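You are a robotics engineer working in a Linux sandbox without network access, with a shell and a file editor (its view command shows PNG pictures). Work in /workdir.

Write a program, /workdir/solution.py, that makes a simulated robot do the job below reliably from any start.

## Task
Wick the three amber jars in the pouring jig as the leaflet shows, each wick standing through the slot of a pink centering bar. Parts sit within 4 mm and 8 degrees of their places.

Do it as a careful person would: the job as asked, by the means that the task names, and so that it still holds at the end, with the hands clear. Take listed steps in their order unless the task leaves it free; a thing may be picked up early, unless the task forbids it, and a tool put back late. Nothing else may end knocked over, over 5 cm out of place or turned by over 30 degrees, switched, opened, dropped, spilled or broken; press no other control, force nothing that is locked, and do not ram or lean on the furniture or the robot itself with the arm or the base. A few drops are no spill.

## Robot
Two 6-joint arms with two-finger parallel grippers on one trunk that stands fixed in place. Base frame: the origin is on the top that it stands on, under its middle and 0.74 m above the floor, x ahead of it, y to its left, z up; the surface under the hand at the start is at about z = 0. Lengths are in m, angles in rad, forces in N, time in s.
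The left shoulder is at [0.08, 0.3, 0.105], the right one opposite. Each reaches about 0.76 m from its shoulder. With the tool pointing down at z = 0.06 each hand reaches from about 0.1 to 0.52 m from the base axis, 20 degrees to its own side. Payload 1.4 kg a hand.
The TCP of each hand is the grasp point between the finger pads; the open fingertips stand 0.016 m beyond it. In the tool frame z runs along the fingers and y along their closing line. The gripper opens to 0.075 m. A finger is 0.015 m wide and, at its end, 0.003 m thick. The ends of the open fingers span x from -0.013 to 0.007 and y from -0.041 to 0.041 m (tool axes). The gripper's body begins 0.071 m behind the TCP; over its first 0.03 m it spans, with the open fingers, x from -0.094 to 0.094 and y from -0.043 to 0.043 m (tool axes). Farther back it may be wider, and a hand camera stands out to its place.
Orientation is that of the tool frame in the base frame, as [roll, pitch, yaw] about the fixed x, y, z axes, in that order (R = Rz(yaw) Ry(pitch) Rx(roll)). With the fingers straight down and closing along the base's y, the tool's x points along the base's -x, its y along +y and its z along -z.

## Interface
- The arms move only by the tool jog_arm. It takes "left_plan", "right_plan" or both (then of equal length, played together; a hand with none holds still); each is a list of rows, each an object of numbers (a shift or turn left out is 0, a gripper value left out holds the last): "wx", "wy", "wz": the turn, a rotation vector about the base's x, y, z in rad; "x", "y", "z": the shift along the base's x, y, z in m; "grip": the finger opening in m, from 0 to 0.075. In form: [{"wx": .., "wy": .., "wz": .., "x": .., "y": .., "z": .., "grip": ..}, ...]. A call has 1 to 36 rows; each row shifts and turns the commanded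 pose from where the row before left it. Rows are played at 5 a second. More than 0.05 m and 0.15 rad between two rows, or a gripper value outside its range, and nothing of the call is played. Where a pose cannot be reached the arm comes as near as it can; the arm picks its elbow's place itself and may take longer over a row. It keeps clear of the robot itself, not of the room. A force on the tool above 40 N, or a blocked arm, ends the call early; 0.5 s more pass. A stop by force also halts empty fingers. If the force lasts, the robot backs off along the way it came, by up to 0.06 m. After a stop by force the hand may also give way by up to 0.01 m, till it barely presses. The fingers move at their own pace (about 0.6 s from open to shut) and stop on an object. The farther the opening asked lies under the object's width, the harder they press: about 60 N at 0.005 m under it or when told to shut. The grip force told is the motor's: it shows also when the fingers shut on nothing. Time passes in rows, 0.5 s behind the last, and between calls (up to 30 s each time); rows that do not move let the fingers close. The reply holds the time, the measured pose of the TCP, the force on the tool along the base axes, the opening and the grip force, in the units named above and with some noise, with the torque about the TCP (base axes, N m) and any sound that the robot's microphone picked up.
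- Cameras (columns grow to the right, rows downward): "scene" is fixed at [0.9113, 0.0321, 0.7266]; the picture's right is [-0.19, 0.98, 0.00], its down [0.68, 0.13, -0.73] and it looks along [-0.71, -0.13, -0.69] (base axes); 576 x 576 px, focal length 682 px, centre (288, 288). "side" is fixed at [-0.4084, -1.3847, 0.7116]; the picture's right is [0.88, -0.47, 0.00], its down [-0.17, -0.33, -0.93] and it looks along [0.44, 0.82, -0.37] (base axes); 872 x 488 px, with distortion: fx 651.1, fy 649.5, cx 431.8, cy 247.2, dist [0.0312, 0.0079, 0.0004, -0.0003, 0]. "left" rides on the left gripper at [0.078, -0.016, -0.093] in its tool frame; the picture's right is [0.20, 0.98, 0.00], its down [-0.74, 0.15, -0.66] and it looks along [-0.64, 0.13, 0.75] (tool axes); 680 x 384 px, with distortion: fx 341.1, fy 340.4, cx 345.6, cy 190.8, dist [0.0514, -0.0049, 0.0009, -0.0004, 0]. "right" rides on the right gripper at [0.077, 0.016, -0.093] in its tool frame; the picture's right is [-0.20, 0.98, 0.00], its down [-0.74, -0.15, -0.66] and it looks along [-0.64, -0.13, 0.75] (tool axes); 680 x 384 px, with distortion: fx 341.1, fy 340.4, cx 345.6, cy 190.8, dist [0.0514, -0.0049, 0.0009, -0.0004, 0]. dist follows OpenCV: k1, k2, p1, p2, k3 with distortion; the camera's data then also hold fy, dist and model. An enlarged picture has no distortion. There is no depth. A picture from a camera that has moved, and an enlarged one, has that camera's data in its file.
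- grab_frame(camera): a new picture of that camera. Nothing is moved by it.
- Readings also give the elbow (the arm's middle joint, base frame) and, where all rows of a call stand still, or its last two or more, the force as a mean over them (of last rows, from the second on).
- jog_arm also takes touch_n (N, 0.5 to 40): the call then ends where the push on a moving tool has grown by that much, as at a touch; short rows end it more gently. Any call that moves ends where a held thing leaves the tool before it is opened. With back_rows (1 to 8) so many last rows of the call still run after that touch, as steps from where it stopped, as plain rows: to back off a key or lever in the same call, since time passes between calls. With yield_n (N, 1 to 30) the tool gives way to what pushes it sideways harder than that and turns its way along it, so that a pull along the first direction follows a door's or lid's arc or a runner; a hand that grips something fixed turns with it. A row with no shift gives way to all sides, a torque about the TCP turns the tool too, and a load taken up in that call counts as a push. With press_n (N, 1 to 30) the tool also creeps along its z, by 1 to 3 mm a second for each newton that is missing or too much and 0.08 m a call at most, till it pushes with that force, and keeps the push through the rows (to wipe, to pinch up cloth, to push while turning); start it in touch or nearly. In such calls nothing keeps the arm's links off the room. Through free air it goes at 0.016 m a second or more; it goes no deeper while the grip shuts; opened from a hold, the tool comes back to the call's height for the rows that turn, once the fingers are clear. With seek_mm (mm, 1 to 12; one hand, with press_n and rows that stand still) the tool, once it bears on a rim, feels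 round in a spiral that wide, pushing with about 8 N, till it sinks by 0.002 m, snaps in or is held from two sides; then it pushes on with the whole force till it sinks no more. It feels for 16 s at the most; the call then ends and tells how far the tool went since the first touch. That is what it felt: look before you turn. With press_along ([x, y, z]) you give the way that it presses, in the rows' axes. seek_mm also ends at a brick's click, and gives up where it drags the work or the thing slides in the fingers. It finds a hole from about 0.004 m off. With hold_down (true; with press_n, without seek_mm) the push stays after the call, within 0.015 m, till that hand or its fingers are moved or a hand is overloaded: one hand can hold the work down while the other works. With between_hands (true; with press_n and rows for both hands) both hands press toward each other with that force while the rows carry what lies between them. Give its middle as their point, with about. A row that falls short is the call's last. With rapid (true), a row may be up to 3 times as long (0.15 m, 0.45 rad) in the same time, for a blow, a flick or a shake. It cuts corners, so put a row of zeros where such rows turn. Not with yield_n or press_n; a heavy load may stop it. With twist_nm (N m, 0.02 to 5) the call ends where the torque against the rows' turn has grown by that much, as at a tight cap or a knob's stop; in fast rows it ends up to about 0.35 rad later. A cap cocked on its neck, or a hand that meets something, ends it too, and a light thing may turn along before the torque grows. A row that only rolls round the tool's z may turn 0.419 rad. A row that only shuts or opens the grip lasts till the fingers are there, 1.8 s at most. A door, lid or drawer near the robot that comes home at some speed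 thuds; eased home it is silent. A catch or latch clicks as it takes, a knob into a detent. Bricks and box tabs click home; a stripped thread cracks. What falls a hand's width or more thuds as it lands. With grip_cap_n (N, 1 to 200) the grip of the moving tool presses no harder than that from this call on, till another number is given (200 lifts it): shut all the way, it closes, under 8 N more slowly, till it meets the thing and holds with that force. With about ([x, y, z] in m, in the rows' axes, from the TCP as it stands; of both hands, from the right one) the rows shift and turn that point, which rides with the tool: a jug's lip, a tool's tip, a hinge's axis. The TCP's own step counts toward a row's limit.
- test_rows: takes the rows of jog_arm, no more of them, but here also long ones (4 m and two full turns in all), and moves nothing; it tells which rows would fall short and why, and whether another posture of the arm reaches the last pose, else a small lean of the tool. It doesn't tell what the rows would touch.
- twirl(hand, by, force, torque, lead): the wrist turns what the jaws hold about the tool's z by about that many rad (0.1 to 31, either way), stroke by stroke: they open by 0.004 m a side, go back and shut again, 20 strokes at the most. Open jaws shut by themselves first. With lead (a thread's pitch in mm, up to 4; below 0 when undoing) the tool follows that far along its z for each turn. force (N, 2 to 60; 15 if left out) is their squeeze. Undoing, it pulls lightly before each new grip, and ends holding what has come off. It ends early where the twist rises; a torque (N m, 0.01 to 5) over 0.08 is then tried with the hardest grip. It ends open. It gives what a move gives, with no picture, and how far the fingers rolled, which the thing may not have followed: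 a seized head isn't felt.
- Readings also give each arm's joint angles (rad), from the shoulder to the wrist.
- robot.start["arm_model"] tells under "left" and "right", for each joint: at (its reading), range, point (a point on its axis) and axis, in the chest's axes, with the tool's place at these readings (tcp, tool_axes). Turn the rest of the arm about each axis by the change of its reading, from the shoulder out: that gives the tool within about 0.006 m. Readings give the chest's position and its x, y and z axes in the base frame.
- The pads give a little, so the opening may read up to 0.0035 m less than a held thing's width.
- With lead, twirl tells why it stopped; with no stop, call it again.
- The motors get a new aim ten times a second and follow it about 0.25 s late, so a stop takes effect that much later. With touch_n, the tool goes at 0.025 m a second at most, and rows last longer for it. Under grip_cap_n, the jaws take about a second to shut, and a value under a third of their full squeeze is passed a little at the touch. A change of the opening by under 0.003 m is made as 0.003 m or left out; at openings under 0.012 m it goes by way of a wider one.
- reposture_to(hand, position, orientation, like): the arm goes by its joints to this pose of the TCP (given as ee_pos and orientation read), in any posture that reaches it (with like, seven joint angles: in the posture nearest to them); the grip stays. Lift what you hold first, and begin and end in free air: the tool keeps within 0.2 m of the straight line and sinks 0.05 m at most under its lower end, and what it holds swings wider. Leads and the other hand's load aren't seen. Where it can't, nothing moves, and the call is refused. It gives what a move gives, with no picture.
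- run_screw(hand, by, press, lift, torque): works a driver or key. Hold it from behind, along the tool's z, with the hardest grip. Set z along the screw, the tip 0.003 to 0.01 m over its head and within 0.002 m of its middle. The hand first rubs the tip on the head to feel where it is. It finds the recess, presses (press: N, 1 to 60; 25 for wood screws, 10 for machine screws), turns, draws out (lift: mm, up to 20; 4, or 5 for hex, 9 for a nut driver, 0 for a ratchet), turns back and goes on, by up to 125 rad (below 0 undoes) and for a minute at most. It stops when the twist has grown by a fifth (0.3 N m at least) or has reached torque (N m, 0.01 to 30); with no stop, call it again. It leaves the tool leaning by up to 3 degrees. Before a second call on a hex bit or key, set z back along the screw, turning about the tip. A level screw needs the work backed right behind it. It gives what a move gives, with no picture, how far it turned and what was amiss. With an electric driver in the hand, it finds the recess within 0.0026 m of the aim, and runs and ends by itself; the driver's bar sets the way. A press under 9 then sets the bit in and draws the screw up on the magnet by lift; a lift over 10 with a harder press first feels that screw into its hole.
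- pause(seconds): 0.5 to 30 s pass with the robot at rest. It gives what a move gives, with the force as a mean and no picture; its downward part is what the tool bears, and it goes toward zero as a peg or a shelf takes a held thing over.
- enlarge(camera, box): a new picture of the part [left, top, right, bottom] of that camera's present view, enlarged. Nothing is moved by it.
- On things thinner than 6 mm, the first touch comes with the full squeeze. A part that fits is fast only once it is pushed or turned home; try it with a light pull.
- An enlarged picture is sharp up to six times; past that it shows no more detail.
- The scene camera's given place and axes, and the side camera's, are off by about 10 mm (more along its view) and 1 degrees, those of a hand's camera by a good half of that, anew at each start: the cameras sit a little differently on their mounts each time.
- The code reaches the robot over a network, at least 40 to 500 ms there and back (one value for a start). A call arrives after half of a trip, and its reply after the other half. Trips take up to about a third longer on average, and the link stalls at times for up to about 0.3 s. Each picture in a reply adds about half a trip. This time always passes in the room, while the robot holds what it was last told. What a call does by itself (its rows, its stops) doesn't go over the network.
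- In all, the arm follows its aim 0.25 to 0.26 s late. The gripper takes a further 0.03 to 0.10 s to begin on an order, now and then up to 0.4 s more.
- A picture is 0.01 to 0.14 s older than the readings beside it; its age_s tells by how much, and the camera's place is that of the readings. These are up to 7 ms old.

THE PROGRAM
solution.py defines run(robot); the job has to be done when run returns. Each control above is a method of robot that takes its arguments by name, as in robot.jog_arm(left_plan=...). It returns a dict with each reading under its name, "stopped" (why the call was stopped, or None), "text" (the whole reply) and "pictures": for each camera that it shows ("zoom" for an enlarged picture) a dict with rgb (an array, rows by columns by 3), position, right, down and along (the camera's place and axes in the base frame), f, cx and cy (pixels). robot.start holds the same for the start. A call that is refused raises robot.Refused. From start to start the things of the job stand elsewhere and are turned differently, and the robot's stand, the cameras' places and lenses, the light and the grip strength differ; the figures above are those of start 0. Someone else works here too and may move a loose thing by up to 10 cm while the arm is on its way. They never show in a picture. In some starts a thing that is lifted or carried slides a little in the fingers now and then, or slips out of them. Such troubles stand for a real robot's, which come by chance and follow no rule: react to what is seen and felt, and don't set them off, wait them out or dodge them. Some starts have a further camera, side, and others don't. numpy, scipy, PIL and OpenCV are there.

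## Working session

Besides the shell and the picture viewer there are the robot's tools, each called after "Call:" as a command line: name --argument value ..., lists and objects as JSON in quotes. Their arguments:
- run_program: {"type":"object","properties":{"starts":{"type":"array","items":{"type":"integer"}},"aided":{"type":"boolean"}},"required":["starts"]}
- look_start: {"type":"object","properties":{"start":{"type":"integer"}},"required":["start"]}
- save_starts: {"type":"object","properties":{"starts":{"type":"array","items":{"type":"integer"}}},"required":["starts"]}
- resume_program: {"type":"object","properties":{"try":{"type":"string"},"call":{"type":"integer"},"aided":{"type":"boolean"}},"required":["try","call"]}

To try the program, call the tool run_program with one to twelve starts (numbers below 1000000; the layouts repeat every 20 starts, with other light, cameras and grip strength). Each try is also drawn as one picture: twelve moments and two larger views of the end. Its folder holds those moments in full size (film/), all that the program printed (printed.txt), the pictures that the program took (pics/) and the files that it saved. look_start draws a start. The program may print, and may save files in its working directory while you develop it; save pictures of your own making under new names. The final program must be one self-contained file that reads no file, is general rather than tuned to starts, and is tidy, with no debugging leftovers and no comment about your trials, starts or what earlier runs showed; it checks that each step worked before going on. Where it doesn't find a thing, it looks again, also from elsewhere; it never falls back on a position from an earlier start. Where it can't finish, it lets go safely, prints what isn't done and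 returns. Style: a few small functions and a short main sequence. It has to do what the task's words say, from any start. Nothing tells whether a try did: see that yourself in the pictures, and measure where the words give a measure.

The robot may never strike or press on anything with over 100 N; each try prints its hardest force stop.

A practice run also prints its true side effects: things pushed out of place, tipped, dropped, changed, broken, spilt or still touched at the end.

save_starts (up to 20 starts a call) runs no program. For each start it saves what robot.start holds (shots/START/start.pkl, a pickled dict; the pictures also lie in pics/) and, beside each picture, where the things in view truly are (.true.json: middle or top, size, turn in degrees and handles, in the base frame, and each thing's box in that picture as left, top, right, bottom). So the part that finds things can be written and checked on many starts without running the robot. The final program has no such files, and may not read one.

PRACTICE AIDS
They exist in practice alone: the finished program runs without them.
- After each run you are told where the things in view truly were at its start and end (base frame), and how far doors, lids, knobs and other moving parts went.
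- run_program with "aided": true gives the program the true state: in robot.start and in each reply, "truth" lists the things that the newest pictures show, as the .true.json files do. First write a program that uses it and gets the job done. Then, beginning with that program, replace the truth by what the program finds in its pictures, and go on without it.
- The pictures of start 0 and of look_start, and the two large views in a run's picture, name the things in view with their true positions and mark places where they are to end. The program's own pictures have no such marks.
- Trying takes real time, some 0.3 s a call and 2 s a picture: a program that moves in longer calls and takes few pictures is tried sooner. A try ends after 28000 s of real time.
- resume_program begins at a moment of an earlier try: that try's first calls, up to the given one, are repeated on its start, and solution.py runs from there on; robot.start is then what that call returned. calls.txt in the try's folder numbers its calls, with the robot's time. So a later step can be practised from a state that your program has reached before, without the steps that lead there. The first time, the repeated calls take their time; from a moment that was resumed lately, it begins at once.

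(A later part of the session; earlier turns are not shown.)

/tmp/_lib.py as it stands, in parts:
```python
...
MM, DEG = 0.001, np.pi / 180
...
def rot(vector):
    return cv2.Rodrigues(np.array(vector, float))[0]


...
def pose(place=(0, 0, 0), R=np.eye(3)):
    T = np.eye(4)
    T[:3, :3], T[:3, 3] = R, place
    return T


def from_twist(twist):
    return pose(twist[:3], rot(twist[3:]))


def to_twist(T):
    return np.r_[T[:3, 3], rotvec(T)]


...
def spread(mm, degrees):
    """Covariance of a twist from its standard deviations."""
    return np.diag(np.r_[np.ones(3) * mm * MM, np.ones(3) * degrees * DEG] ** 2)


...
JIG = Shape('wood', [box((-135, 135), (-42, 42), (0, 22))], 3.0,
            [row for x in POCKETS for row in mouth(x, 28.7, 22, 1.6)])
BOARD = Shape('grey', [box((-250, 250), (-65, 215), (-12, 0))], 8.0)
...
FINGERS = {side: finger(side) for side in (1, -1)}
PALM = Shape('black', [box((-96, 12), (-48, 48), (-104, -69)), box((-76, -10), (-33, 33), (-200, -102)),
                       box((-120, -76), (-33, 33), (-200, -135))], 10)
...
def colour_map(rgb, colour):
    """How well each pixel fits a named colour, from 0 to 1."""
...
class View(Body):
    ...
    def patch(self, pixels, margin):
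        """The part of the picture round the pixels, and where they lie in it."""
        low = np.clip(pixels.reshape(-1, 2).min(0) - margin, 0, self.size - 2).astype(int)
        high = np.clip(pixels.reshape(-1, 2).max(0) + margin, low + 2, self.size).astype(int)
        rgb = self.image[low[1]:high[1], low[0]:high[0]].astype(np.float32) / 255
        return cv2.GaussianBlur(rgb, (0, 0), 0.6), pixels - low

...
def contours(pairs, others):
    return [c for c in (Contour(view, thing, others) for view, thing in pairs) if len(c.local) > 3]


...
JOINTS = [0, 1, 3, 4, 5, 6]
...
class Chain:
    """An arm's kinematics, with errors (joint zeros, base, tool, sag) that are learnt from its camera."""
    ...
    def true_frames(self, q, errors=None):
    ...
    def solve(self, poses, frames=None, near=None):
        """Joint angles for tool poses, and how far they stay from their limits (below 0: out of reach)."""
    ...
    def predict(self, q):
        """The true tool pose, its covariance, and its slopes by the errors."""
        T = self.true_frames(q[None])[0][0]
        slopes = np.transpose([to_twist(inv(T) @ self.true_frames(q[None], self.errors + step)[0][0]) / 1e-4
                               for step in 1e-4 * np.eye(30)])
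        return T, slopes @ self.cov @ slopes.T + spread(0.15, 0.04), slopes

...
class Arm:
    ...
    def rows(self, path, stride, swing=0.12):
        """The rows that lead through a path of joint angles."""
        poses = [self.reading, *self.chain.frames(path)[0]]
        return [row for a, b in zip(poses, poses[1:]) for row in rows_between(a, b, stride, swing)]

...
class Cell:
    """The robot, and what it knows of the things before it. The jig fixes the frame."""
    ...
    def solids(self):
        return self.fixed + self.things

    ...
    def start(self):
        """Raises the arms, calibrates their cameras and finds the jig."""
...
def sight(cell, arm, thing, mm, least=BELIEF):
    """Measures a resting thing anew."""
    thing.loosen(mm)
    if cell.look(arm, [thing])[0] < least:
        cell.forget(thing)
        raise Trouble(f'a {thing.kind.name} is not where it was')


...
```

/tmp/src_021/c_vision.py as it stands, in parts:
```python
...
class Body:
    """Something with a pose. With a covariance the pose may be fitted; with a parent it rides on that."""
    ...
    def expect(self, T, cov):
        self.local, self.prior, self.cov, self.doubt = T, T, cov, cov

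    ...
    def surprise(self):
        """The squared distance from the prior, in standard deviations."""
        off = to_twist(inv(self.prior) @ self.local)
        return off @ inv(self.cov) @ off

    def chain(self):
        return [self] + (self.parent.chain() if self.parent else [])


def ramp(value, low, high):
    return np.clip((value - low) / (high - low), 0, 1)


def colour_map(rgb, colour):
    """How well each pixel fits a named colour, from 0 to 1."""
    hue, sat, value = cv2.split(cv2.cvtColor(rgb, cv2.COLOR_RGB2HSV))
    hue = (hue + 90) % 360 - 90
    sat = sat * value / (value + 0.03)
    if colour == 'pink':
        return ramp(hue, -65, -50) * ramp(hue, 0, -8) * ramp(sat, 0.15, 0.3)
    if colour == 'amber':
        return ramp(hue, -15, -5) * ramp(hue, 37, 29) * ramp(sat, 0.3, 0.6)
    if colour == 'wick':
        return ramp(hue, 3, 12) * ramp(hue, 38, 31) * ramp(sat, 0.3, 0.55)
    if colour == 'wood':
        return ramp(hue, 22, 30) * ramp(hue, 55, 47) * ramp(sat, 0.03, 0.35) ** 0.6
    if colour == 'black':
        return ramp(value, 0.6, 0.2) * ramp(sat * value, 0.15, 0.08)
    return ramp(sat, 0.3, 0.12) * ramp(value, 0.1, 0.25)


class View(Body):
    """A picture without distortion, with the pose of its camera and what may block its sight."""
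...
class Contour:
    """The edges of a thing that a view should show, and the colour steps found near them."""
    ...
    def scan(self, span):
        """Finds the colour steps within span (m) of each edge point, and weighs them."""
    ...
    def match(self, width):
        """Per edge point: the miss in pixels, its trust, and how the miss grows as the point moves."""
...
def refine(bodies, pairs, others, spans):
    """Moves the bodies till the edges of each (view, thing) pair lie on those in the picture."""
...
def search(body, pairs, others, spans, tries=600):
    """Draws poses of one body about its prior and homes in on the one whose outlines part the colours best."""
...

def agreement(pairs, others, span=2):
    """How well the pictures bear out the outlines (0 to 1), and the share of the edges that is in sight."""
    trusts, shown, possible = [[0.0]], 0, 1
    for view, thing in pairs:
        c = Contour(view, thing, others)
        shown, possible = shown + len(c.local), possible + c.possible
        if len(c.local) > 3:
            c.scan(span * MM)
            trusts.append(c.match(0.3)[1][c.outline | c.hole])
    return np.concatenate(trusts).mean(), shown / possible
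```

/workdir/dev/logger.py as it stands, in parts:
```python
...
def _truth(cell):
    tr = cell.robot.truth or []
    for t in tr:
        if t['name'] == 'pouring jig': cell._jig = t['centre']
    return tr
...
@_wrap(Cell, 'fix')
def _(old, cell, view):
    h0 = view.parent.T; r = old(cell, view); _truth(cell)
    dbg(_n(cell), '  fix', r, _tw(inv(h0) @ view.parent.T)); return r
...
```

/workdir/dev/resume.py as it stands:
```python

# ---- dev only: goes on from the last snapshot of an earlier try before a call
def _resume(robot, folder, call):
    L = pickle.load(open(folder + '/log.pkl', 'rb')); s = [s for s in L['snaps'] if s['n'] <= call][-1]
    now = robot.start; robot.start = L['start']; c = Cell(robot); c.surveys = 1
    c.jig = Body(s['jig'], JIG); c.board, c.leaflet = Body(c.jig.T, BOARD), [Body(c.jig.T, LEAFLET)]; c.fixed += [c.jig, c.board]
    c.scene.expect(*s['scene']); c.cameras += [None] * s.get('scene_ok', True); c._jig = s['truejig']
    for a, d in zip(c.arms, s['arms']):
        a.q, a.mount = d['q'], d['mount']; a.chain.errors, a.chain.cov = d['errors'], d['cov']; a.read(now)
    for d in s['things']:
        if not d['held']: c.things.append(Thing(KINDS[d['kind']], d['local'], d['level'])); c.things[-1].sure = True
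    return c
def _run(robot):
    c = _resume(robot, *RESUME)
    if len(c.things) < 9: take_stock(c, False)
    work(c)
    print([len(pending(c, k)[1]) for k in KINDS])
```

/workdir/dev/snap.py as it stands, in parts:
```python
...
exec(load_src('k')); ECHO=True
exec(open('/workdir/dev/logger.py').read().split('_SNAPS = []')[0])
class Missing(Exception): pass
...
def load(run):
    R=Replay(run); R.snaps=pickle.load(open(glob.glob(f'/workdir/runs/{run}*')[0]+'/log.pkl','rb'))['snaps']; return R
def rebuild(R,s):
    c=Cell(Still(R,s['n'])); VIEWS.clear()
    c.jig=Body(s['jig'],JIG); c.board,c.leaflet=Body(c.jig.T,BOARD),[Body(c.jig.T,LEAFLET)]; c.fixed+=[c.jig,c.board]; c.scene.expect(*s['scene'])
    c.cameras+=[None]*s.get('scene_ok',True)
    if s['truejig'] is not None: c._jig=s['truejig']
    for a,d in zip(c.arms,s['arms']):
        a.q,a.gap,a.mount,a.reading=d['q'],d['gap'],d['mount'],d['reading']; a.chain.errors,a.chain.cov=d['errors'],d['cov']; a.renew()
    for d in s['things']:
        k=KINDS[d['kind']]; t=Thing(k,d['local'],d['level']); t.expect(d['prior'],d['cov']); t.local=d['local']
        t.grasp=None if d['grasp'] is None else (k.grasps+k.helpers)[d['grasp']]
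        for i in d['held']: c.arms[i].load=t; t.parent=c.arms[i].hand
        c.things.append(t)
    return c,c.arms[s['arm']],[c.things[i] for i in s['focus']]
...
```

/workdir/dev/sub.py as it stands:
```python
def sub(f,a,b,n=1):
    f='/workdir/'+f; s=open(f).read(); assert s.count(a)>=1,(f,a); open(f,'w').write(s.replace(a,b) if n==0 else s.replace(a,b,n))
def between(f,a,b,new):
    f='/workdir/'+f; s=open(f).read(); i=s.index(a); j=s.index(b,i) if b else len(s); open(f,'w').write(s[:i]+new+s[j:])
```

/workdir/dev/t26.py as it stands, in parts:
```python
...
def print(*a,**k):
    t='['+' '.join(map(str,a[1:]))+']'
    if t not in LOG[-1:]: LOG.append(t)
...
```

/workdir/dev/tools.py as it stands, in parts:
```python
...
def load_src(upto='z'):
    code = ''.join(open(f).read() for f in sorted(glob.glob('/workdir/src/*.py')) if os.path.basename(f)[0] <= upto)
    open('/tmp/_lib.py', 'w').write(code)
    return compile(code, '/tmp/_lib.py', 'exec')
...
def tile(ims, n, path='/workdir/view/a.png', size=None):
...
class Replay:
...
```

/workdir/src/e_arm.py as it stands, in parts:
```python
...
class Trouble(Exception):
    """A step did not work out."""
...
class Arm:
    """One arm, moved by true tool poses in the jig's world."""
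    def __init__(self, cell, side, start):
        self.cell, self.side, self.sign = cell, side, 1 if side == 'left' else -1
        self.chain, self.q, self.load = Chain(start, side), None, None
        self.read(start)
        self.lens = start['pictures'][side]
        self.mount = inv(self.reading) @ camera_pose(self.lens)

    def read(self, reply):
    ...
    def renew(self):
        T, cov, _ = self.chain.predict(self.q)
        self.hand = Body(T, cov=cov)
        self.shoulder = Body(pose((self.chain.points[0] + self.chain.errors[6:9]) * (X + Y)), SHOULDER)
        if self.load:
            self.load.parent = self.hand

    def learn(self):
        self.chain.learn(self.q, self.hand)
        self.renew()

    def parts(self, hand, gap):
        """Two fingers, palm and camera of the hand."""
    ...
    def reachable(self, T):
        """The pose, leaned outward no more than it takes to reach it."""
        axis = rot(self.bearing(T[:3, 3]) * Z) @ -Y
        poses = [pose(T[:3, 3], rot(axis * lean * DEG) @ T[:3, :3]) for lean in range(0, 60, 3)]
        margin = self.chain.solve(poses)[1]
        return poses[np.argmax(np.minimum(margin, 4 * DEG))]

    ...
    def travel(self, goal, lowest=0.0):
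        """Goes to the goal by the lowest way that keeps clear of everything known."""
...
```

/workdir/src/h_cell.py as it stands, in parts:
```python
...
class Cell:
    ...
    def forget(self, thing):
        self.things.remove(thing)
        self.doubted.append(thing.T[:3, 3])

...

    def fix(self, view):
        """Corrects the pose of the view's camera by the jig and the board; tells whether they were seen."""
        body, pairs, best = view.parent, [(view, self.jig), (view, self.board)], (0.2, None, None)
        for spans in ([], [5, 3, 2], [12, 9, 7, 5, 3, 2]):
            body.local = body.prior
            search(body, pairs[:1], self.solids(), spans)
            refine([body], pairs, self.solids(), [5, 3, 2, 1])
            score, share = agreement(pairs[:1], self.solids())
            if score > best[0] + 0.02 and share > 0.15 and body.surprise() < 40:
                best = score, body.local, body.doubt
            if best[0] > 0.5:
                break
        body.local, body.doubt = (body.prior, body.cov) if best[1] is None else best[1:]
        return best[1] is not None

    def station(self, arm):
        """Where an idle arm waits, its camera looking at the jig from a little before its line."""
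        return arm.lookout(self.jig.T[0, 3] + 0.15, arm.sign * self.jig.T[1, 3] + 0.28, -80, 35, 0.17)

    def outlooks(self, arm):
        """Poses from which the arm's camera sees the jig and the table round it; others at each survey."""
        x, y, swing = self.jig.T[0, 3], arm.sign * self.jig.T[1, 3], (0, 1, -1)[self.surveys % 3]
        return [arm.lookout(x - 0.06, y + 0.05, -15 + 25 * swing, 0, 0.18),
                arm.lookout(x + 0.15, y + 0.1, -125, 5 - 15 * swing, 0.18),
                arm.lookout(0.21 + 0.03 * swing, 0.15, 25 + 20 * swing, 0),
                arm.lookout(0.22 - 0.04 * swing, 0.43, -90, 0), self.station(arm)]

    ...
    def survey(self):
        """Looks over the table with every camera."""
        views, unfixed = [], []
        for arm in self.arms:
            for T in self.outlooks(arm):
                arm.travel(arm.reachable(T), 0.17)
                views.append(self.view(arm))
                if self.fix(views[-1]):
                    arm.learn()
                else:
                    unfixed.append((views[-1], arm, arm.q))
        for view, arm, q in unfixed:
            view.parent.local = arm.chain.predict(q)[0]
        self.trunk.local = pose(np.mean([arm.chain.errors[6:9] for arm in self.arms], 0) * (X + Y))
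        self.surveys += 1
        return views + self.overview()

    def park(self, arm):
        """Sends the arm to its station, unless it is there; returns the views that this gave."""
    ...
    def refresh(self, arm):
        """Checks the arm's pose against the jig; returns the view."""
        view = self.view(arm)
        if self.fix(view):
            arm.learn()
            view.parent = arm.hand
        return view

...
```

View /workdir/view/a.png

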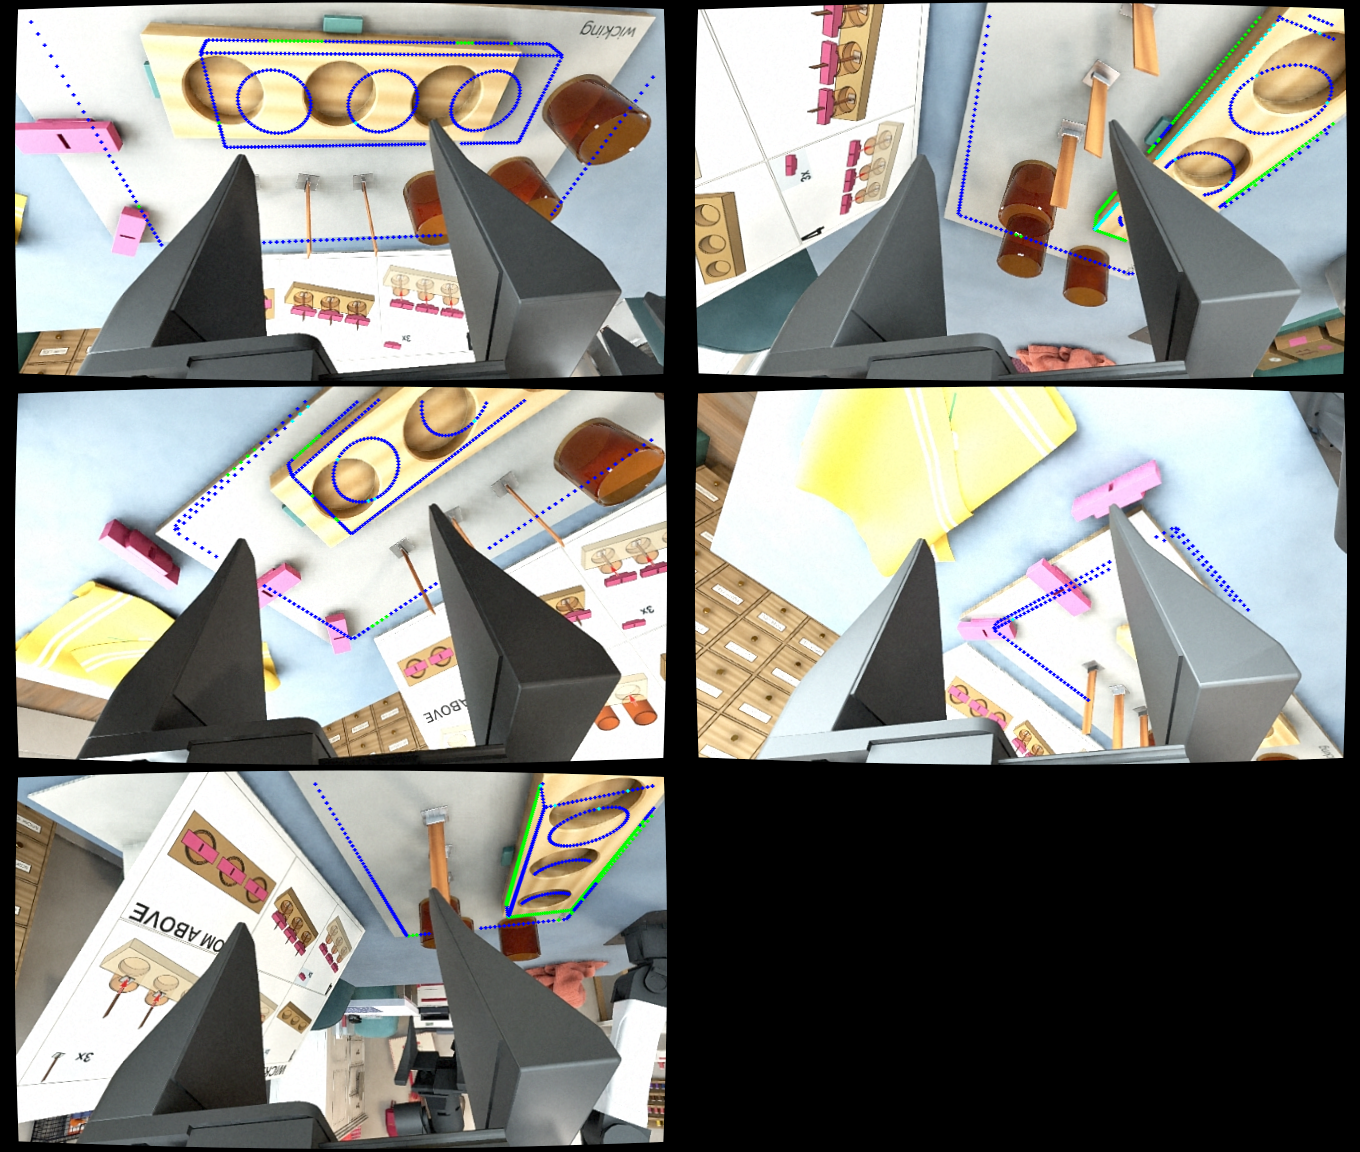

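View /workdir/view/b.png

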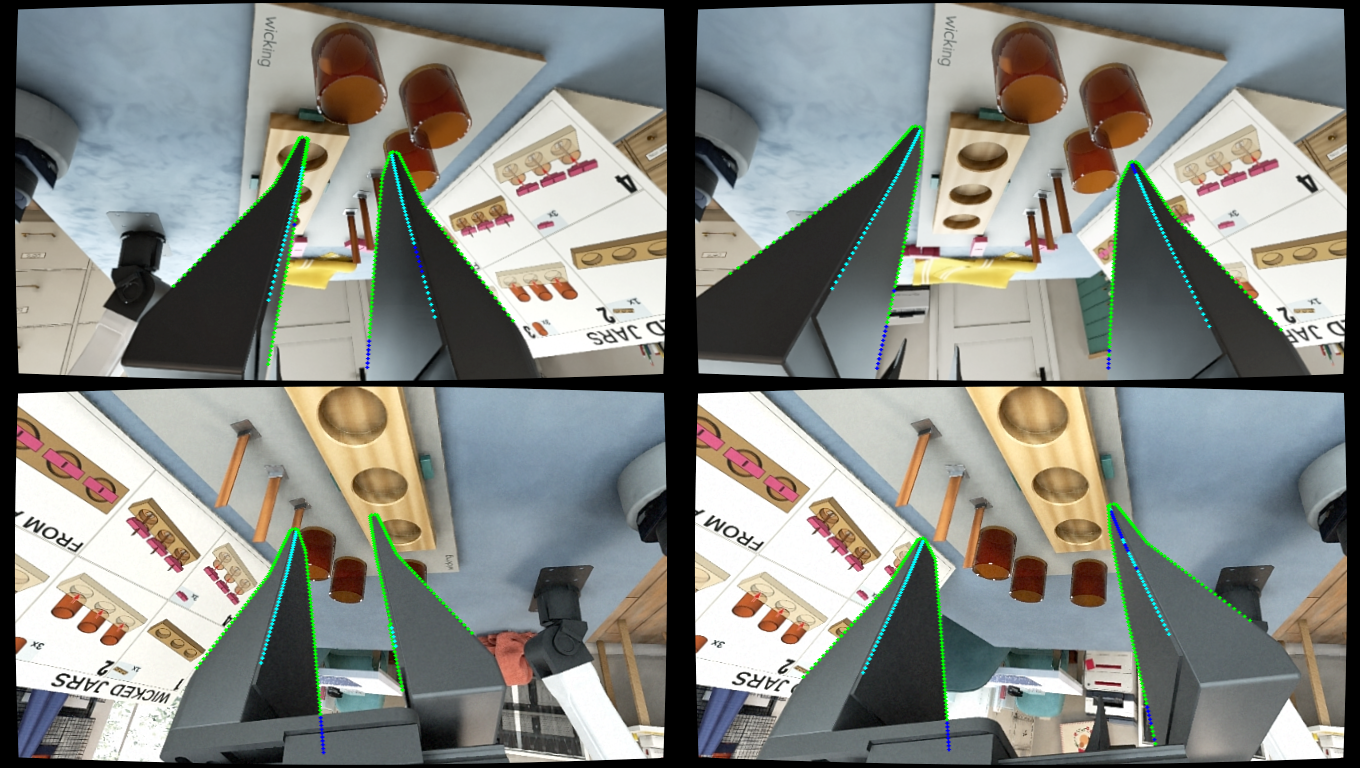

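```bash
cd /workdir/dev; export OMP_NUM_THREADS=1; cat > t30.py <<'EOF'
from tools import *
exec(load_src('k'))
R=Replay('022_start80'); im=cv2.imread(R.files[24])[:,:,::-1].astype(np.float32)/255
h=cv2.cvtColor(np.ascontiguousarray(im),cv2.COLOR_RGB2HSV)
for p in [(290,50),(290,125),(175,60),(175,120),(400,55),(330,90),(220,90),(300,160),(100,60),(60,135)]: print(p,(im[p[1],p[0]]*255).round(),h[p[1],p[0]])
m=colour_map(np.ascontiguousarray(im),'wood'); cv2.imwrite('../view/a.png',np.vstack([im[:,:,::-1]*255,np.dstack([m]*3)*255]))
EOF
python3 t30.py; cat looks.py anchors.py; ls ../runs; du -sh ../runs; df -h /workdir /tmp | tail -2
```

```text
(290, 50) [252. 252. 200.] [60.    0.21  0.99]
(290, 125) [254. 255. 202.] [61.13  0.21  1.  ]
(175, 60) [255. 253. 230.] [55.2  0.1  1. ]
(175, 120) [255. 254. 220.] [58.29  0.14  1.  ]
(400, 55) [251. 230. 155.] [46.87  0.38  0.98]
(330, 90) [225. 183. 116.] [36.88  0.48  0.88]
(220, 90) [238. 188. 114.] [35.81  0.52  0.93]
(300, 160) [230. 233. 227.] [90.    0.03  0.91]
(100, 60) [255. 255. 252.] [60.    0.01  1.  ]
(60, 135) [255. 183. 244.] [309.17   0.28   1.  ]
"""looks.py RUN..: re-runs every look and fix of runs with today's code; error statistics against the truth."""
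from snap import *
import snap, time, re, collections
snap.ECHO=False; os.chdir('/tmp')
st=collections.defaultdict(list); t0=time.time(); fails=[]
for run in sys.argv[1:]:
    R=load(run)
    for s in R.snaps:
        if s['what']=='find': continue
        c,arm,things=rebuild(R,s)
        if s['what']=='refresh':
            v=c.view(arm); ok=c.fix(v); st['fix'].append([ok]*4); fails+=[] if ok else ['%s:%d'%(run[-2:],s['n'])]; continue
        sc=c.look(arm,things)
        for t,q in zip(things,sc):
            e=snap._err(c,t); m=re.match(r'err\((\S+) (\S+) (\S+)',e)
            if m:
                d=np.array([float(x) for x in m.groups()]); st[t.kind.name+('-held' if t.parent else '')].append([norm(d[:2]),abs(d[2]),q,norm(d)>2.5])
for k,v in sorted(st.items()):
    v=np.array(v,float); print('%-10s n%d'%(k,len(v)),'ok %d'%v[:,0].sum() if k=='fix' else 'xy mean %.2f p95 %.2f  z mean %.2f p95 %.2f  score mean %.2f p5 %.2f  bad %d'%(v[:,0].mean(),np.percentile(v[:,0],95),v[:,1].mean(),np.percentile(v[:,1],95),v[:,2].mean(),np.percentile(v[:,2],5),v[:,3].sum()))
print('%.0f s'%(time.time()-t0),'unfixed',*fails)
from tools import *
exec(load_src('k'))
o=[]
for n in map(int,sys.argv[1:]):
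    class R: start=pickle.load(open(f'../shots/{n}/start.pkl','rb'))
    c=Cell(R); j=[t for t in truth(n) if t['name']=='pouring jig'][0]['centre']
    sc,T=find_jig(View(c.lens, np.eye(4), parent=c.scene, blockers=c.robot_parts(c.arms)))
    o.append('%d:%.2f/%s'%(n,sc,'-' if T is None else '%.0f'%(norm(T[:2,3]-j[:2])*1000)))
print(*o)
002_start5
002_start7
003_start2
004_start2
004_start9
005_start16
007_start0
007_start25
007_start7
008_start14
008_start19
008_start20
008_start23
008_start29
008_start35
008_start7
008_start8
009_start2
009_start6
010_start2
010_start6
010_start9
011_start0
011_start12
011_start2
011_start6
011_start7
011_start8
012_start8
013_start8
014_start12
014_start9
015_start12
015_start9
016_start41
016_start43
016_start44
016_start48
016_start50
016_start57
017_start60
017_start61
017_start65
017_start66
017_start67
017_start71
017_start73
017_start74
017_start75
017_start76
017_start78
017_start79
018_start60
018_start61
018_start65
018_start67
018_start68
018_start73
018_start74
018_start79
019_start68
020_start68
021_start82
021_start88
021_start90
021_start91
021_start95
021_start96
021_start97
021_start98
022_start80
022_start83
022_start84
022_start85
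022_start86
022_start89
022_start91
022_start92
5.0G	../runs
/dev/vda        252G  6.6G   75G   9% /
/dev/vda        252G  6.6G   75G   9% /[ WARN:0@1.198] global loadsave.cpp:1063 imwrite_ Unsupported depth image for selected encoder is fallbacked to CV_8U.
```

View /workdir/view/a.png

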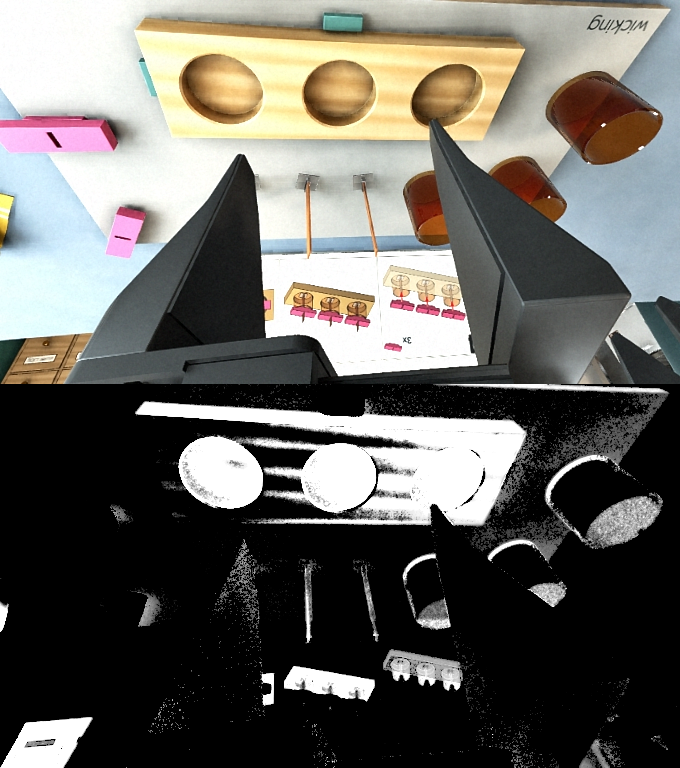

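```bash
cd /workdir/dev; export OMP_NUM_THREADS=1; cat > /tmp/e.py <<'EOF'
from sub import *
sub('src/c_vision.py','''    """How well each pixel fits a named colour, from 0 to 1."""
    hue, sat, value = cv2.split(cv2.cvtColor(rgb, cv2.COLOR_RGB2HSV))
    hue = (hue + 90) % 360 - 90
''','''    """How well each pixel fits a named colour, from 0 to 1. Glare turns wood yellow and pink violet; that is undone."""
    hue, sat, value = cv2.split(cv2.cvtColor(rgb, cv2.COLOR_RGB2HSV))
    hue = (hue + 90) % 360 - 90
    hue -= ramp(value, 0.92, 0.98) * ramp(sat, 0.6, 0.45) * 0.7 * np.clip(hue - np.clip(hue, -40, 36), -22, 26)
''')
EOF
PYTHONPATH=. python3 /tmp/e.py; cat > calset.py <<'EOF'
"""Collects the first survey of each run (pictures, joint angles, final chain) in /tmp/calset.pkl"""
from tools import *
exec(load_src('k'))
out=[]
for d in sorted(glob.glob('/workdir/runs/01[678]*')+glob.glob('/workdir/runs/02[1-9]*')):
    if not os.path.exists(d+'/log.pkl'): continue
    R=Replay(d); S=pickle.load(open(d+'/log.pkl','rb'))['snaps']; f=[s for s in S if s['what']=='find']
    if not f or len(S)<10: continue
    f=f[0]; last=S[-1]
    for i,side in enumerate(('left','right')):
        ch=Chain(R.start,side); shots=[]
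        for n,T,bl in f['views']:
            (name,p),=R.log[n][2]['pictures'].items()
            if name!=side: continue
            r=next(R.log[k][2] for k in range(n,-1,-1) if R.log[k][0]=='jog_arm')
            rd=pose(r[side+'_ee_pos'],Rotation.from_euler('xyz',r[side+'_orientation']).as_matrix())
            q=ch.solve(rd,ch.frames,np.array(r[side+'_joint angles'])[JOINTS])[0][0]
            shots.append(dict(p=p,file=R.files[n],q=q,bl=bl))
        st={k:R.start[k] for k in('arm_model','chest position')}
        out.append(dict(run=os.path.basename(d),side=side,start=st,shots=shots,jig=f['jig'],mount=last['arms'][i]['mount'],errors=last['arms'][i]['errors']))
pickle.dump(out,open('/tmp/calset.pkl','wb')); print(len(out),[len(o['shots']) for o in out])
EOF
python3 calset.py; cat > t31.py <<'EOF'
from tools import *
exec(load_src('k'))
SH={k:v for k,v in globals().items() if isinstance(v,Shape)}|dict(FINGERS)
SET=pickle.load(open('/tmp/calset.pkl','rb'))
def cell_of(e):
    c=Cell.__new__(Cell); c.jig=Body(e['jig'],JIG); c.board=Body(e['jig'],BOARD); c.fixed=[c.jig,c.board]; c.things=[]; return c
def view_of(e,s,hand,f=lambda im:im):
    bl=[Body(B,SH[k]) for k,B in s['bl'][:-3]]+[Body(pose(side*.0375*Y),sh,parent=hand) for side,sh in FINGERS.items()]+[Body(np.eye(4),PALM,parent=hand)]
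    return View(dict(s['p'],rgb=f(cv2.imread(s['file'])[:,:,::-1])),e['mount'],parent=hand,blockers=bl)
def ref(e,q):
    ch=Chain(e['start'],e['side']); er=e['errors'].copy(); er[24:]=0; return ch.true_frames(q[None],er)[0][0]
def parts(c,v):
    k=Contour(v,c.jig,c.solids())
    if len(k.local)<4: return 0,0,0,0
    k.scan(.002); t=k.match(.3)[1]; return t[k.outline|k.hole].mean(), t[k.outline].mean() if k.outline.any() else 0, t[k.hole].mean() if k.hole.any() else 0, len(k.local)/(k.possible+1)*k.possible
if __name__=='__main__':
  rng=np.random.default_rng(0); rows=[]
  for e in SET[int(sys.argv[1])::2]:
    if e['run']=='022_start80' and e['side']=='right' or len(e['shots'])<5: continue
    c=cell_of(e)
    for i,s in enumerate(e['shots']):
        T=ref(e,s['q']); hand=Body(T,cov=spread(2,.5)); v=view_of(e,s,hand); pairs=[(v,c.jig),(v,c.board)]
        refine([hand],pairs,c.solids(),[5,3,2,1]); rows.append((i,0,*parts(c,v),0)); T=hand.T
        if rows[-1][5]<30: continue
        for _ in range(2):
            hand.expect(T@from_twist(rng.normal(size=6)*([.02]*3+[3*DEG]*3)),spread(15,3)); refine([hand],pairs,c.solids(),[5,3,2,1]); d=norm((hand.T-T)[:3,3])
            rows.append((i,1,*parts(c,v),d))
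  np.save('/tmp/t31_%s.npy'%sys.argv[1],rows)
EOF
(python3 t31.py 0 &); python3 t31.py 1; sleep 15; python3 - <<'EOF'
import numpy as np
np.set_printoptions(precision=2,suppress=True,linewidth=200)
r=np.vstack([np.load('/tmp/t31_%d.npy'%i) for i in (0,1)])
for i in range(5):
    t=r[(r[:,0]==i)&(r[:,1]==0)]; f=r[(r[:,0]==i)&(r[:,1]==1)&(r[:,6]>.006)]; t=t[t[:,5]>30]
    if not len(t): continue
    print(i,'true n',len(t),'pts',np.percentile(t[:,5],[0,10,50]),'all',np.percentile(t[:,2],[0,10,50]),'out',np.percentile(t[:,3],[0,10,50]),'hole',np.percentile(t[:,4],[0,10,50]))
    print('  false n',len(f),'all',np.percentile(f[:,2],[50,90,100]),'out',np.percentile(f[:,3],[50,90,100]),'hole',np.percentile(f[:,4],[50,90,100]))
EOF
```

```text
64 [4, 4, 4, 4, 4, 4, 4, 4, 4, 4, 4, 4, 4, 4, 4, 4, 5, 5, 5, 5, 5, 5, 5, 5, 5, 5, 5, 5, 5, 5, 5, 5, 5, 5, 5, 5, 5, 5, 5, 5, 5, 5, 5, 5, 5, 5, 5, 5, 5, 5, 5, 5, 5, 5, 5, 5, 5, 5, 5, 5, 5, 5, 5, 5]
0 true n 47 pts [315.03 468.7  502.03] all [0.44 0.48 0.55] out [0.35 0.41 0.48] hole [0.52 0.57 0.63]
  false n 85 all [0.05 0.1  0.19] out [0.06 0.14 0.26] hole [0.03 0.07 0.27]
1 true n 47 pts [283.37 349.09 404.25] all [0.44 0.48 0.52] out [0.37 0.41 0.45] hole [0.52 0.55 0.62]
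  false n 87 all [0.05 0.16 0.26] out [0.06 0.24 0.45] hole [0.03 0.08 0.24]
2 true n 43 pts [ 41.02  76.61 159.01] all [0.42 0.5  0.56] out [0.3  0.44 0.52] hole [0.   0.58 0.65]
  false n 82 all [0.05 0.26 0.53] out [0.05 0.29 0.57] hole [0.03 0.16 0.47]
3 true n 9 pts [37.81 39.49 90.73] all [0.29 0.38 0.43] out [0.27 0.36 0.43] hole [0. 0. 0.]
  false n 18 all [0.05 0.19 0.51] out [0.04 0.21 0.51] hole [0.02 0.08 0.22]
4 true n 47 pts [283.19 316.58 348.17] all [0.2  0.24 0.4 ] out [0.08 0.15 0.34] hole [0.4  0.49 0.59]
  false n 91 all [0.06 0.14 0.39] out [0.06 0.14 0.43] hole [0.03 0.09 0.38]
```

```bash
cd /workdir/dev; export OMP_NUM_THREADS=1; cat > /tmp/e.py <<'EOF'
from sub import *
between('src/c_vision.py','def agreement(',None,'''def agreement(pairs, others, span=2, outlines=True):
    """How well the pictures bear out the holes and outlines (0 to 1), and the share of the edges that is in sight."""
    trusts, shown, possible = [np.zeros(1 if outlines else 12)], 0, 1
    for view, thing in pairs:
        c = Contour(view, thing, others)
        shown, possible = shown + len(c.local), possible + c.possible
        if len(c.local) > 3:
            c.scan(span * MM)
            trusts.append(c.match(0.3)[1][c.outline & outlines | c.hole])
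    return np.concatenate(trusts).mean(), shown / possible


''')
between('src/h_cell.py','    def fix(self, view):','    def station(self','''    def fix(self, arm, view, q):
        """Corrects the arm by the jig and the board in a view that it took at these joint angles; tells whether they showed.

        While the arm may still be far off, only a fit of the pockets' rims is believed.
        """
        hand, pairs, known = view.parent, [(view, self.jig), (view, self.board)], arm.fixes >= 3
        hand.expect(*arm.chain.predict(q)[:2])
        best = 0.2 if known else 0.34, hand.prior, None
        for spans in ([], [5, 3, 2], [12, 9, 7, 5, 3, 2], [20, 16, 12, 9, 7, 5, 3, 2]):
            hand.local = hand.prior
            search(hand, pairs[:1], self.solids(), spans)
            refine([hand], pairs, self.solids(), [5, 3, 2, 1])
            score, share = agreement(pairs[:1], self.solids(), outlines=known)
            if score > best[0] + 0.02 and share > 0.15 and hand.surprise() < 40:
                best = score, hand.local, hand.doubt
            if best[0] > 0.5 or known and len(spans) > 3:
                break
        _, hand.local, hand.doubt = best
        if hand.doubt is None:
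            return False
        arm.chain.learn(q, hand)
        arm.fixes += 1
        arm.renew()
        return True

''')
between('src/h_cell.py','        views, unfixed = [], []','        self.trunk.local','''        views, unfixed = [], []
        for arm in self.arms:
            for T in self.outlooks(arm):
                arm.travel(arm.reachable(T), 0.17)
                views.append(self.view(arm))
                if not self.fix(arm, views[-1], arm.q):
                    unfixed.append((arm, views[-1], arm.q))
        for arm, view, q in unfixed:
            self.fix(arm, view, q)
''')
sub('src/h_cell.py','''        self.surveys += 1
''','''        self.surveys += 1
        if min(arm.fixes for arm in self.arms) < 2:
            raise Trouble('a hand camera does not make out the jig')
''')
sub('src/h_cell.py','''        if self.fix(view):
            arm.learn()
            view.parent = arm.hand
        return view''','''        self.fix(arm, view, arm.q)
        view.parent = arm.hand
        return view''')
sub('src/e_arm.py','''    def learn(self):
        self.chain.learn(self.q, self.hand)
        self.renew()

''','')
sub('src/e_arm.py','''        self.chain, self.q, self.load = Chain(start, side), None, None''','''        self.chain, self.q, self.load, self.fixes = Chain(start, side), None, None, 0''')
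sub('dev/logger.py','''def _(old, cell, view):
    h0 = view.parent.T; r = old(cell, view); _truth(cell)''','''def _(old, cell, arm, view, q):
    h0 = view.parent.T; r = old(cell, arm, view, q); _truth(cell)''')
sub('dev/snap.py',"a.chain.errors,a.chain.cov=d['errors'],d['cov']; a.renew()","a.chain.errors,a.chain.cov=d['errors'],d['cov']; a.fixes=9; a.renew()")
sub('dev/resume.py',"a.read(now)","a.fixes = 9; a.read(now)")
sub('dev/looks.py',"c.fix(v)","c.fix(arm,v,arm.q)")
EOF
PYTHONPATH=. python3 /tmp/e.py; grep -n "\.fix(\|\.learn(" ../src/*.py; cat > t32.py <<'EOF'
"""Calibration from scratch on recorded surveys: t32.py PART MODE"""
from t31 import *
import time
mode=sys.argv[2]; rng=np.random.default_rng(int(sys.argv[1])+7); res=[]; t0=time.time()
def degrade(rng):
    if mode=='plain': return lambda im:im
    g=rng.choice([.55,1.0,1.25,1.45])*np.exp(rng.normal(size=3)*.05); b=rng.choice([0.01,.8,1.3]); n=rng.choice([0,3,6]); degrade.last=(g.round(2),b,n)
    return lambda im:np.clip(cv2.GaussianBlur(im.astype(np.float32),(0,0),b)*g+rng.normal(size=im.shape)*n,0,255).astype(np.uint8)
for e in SET[int(sys.argv[1])::2]:
    if len(e['shots'])<5: continue
    c=cell_of(e); W=np.eye(4) if mode=='plain' else pose(rng.normal(size=3)*[.012,.012,0],rot(rng.normal()*.7*DEG*Z)); c.jig.local=c.board.local=W@e['jig']
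    arm=Arm.__new__(Arm); arm.chain=Chain(e['start'],e['side']); arm.fixes=0; arm.renew=lambda:None; f=degrade(rng); q0=None; un=[]; o=''
    for s in e['shots']:
        arm.chain.forget(0 if q0 is None else norm(s['q']-q0)); q0=s['q']; v=view_of(e,s,Body(np.eye(4)),f)
        r=c.fix(arm,v,q0); o+='+' if r else '-'
        if not r: un.append((v,q0))
    o+=' '+''.join('+' if c.fix(arm,v,q) else '-' for v,q in un)
    err=max(norm((arm.chain.predict(s['q'])[0]-W@ref(e,s['q']))[:3,3]) for s in e['shots'][:2]+e['shots'][4:])/MM; res.append(err)
    if err>3.5 or arm.fixes<3 or o[0]=='-': print(e['run'],e['side'],o,'%.1f'%err,getattr(degrade,'last',''),flush=True)
print(len(res),'median %.1f'%np.median(res),'%.0fs'%(time.time()-t0))
EOF
(python3 t32.py 0 plain; python3 t32.py 0 hard) > /tmp/c0.txt 2>&1 & (python3 t32.py 1 plain; python3 t32.py 1 hard) > /tmp/c1.txt 2>&1; wait; cat /tmp/c0.txt /tmp/c1.txt
```

```text
../src/h_cell.py:132:        arm.chain.learn(q, hand)
../src/h_cell.py:172:                if not self.fix(arm, views[-1], arm.q):
../src/h_cell.py:175:            self.fix(arm, view, q)
../src/h_cell.py:201:        self.fix(arm, view, arm.q)
../src/h_cell.py:222:            arm.chain.learn(arm.q, arm.hand)
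018_start79 left ++++- - 3.9 
021_start95 left ++--- --- 6.9 
022_start84 left -++-+ +- 1.1 
022_start92 left +++-- -- 3.7 
24 median 1.2 69s
018_start79 left ++++- - 4.1 (array([1.02, 0.96, 0.97]), np.float64(0.01), np.int64(0))
021_start95 left ++--- --- 6.7 (array([1.25, 1.27, 1.42]), np.float64(1.3), np.int64(3))
021_start96 left +++-- -- 4.0 (array([1.26, 1.44, 1.36]), np.float64(0.8), np.int64(6))
021_start98 left -+--- +--- 6.9 (array([0.56, 0.55, 0.56]), np.float64(1.3), np.int64(3))
022_start83 left -++-+ ++ 1.0 (array([1.34, 1.39, 1.5 ]), np.float64(0.8), np.int64(0))
022_start92 left +++-- -- 4.3 (array([1.05, 0.91, 0.91]), np.float64(1.3), np.int64(3))
24 median 1.7 112s
022_start80 right +++-+ - 56.9 
24 median 0.9 49s
018_start61 right ----- ----- 34.7 (array([0.54, 0.58, 0.56]), np.float64(0.8), np.int64(0))
018_start79 right ----+ ++-- 0.9 (array([0.53, 0.61, 0.56]), np.float64(0.8), np.int64(3))
021_start91 right +---- ---- 8.2 (array([0.54, 0.54, 0.52]), np.float64(1.3), np.int64(3))
021_start97 right +-+-- --- 4.2 (array([0.57, 0.58, 0.54]), np.float64(1.3), np.int64(0))
021_start98 right -++-- +-+ 1.8 (array([1.49, 1.47, 1.44]), np.float64(1.3), np.int64(3))
022_start80 right ----- ----- 56.0 (array([1.22, 1.17, 1.32]), np.float64(0.01), np.int64(3))
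022_start84 right ----- ----- 48.0 (array([0.96, 1.06, 1.03]), np.float64(0.8), np.int64(6))
24 median 1.1 120s
```

```bash
cd /workdir/dev; export OMP_NUM_THREADS=1; cat > t33.py <<'EOF'
from t31 import *
rng=np.random.default_rng(0); ims=[]
for run,side,k,g,b,n in [('021_start95','left',4,1,0,0),('022_start84','left',0,1,0,0),('022_start92','left',4,1,0,0),('018_start61','right',0,.55,.8,0),('022_start84','right',0,1,.8,6),('021_start91','right',1,.54,1.3,3)]:
    e=[e for e in SET if e['run']==run and e['side']==side][0]; s=e['shots'][k]; c=cell_of(e)
    f=lambda im:np.clip(cv2.GaussianBlur(im.astype(np.float32),(0,0),b+.01)*g+rng.normal(size=im.shape)*n,0,255).astype(np.uint8)
    T=ref(e,s['q']); hand=Body(T,cov=spread(2,.5)); v=view_of(e,s,hand,f); pairs=[(v,c.jig),(v,c.board)]; refine([hand],pairs,c.solids(),[5,3,2,1])
    T0=Chain(e['start'],side).predict(s['q'])[0]
    print(run,side,k,np.round(parts(c,v),2),'%.2f'%agreement(pairs[:1],c.solids(),outlines=False)[0],to_twist(inv(T0)@hand.T)/([MM]*3+[DEG]*3))
    im=np.ascontiguousarray(v.image[:,:,::-1])
    for ct in contours(pairs[:1],c.solids()):
        ct.scan(0.002); tr=ct.match(0.3)[1]
        for p,o,w in list(zip(ct.pixels,ct.outline,tr))[::2]:
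            q=np.round(p*16).astype(int); cv2.circle(im,(int(q[0]),int(q[1])),16,((0,255,0) if o else (255,255,0)) if w>0.2 else (255,0,0),-1,cv2.LINE_AA,4)
    m=colour_map(v.patch(np.array([[0,0],[680,384]]),0)[0],'wood'); ims+=[im,np.dstack([(m*255).astype(np.uint8)]*3)]
tile(ims,4,size=(480,272))
EOF
python3 t33.py
```

```text
021_start95 left 4 [  0.28   0.23   0.44 338.18] 0.34 [-5.76  2.66  8.86  1.7   1.19 -3.86]
022_start84 left 0 [  0.51   0.4    0.67 450.13] 0.62 [29.47  5.14  2.58 -1.49  1.52  3.06]
022_start92 left 4 [  0.2    0.1    0.54 352.17] 0.42 [-1.25 13.45  2.16  0.47 -0.72 -1.21]
018_start61 right 0 [  0.33   0.24   0.44 505.03] 0.41 [  4.33 -12.01   2.34   1.37   2.64   4.36]
022_start84 right 0 [  0.43   0.35   0.53 477.08] 0.49 [28.98 26.08  1.72 -1.3  -2.25 -4.22]
021_start91 right 1 [  0.25   0.17   0.4  413.22] 0.36 [-18.53   2.09  10.05  -3.72   1.28  -0.68]
```

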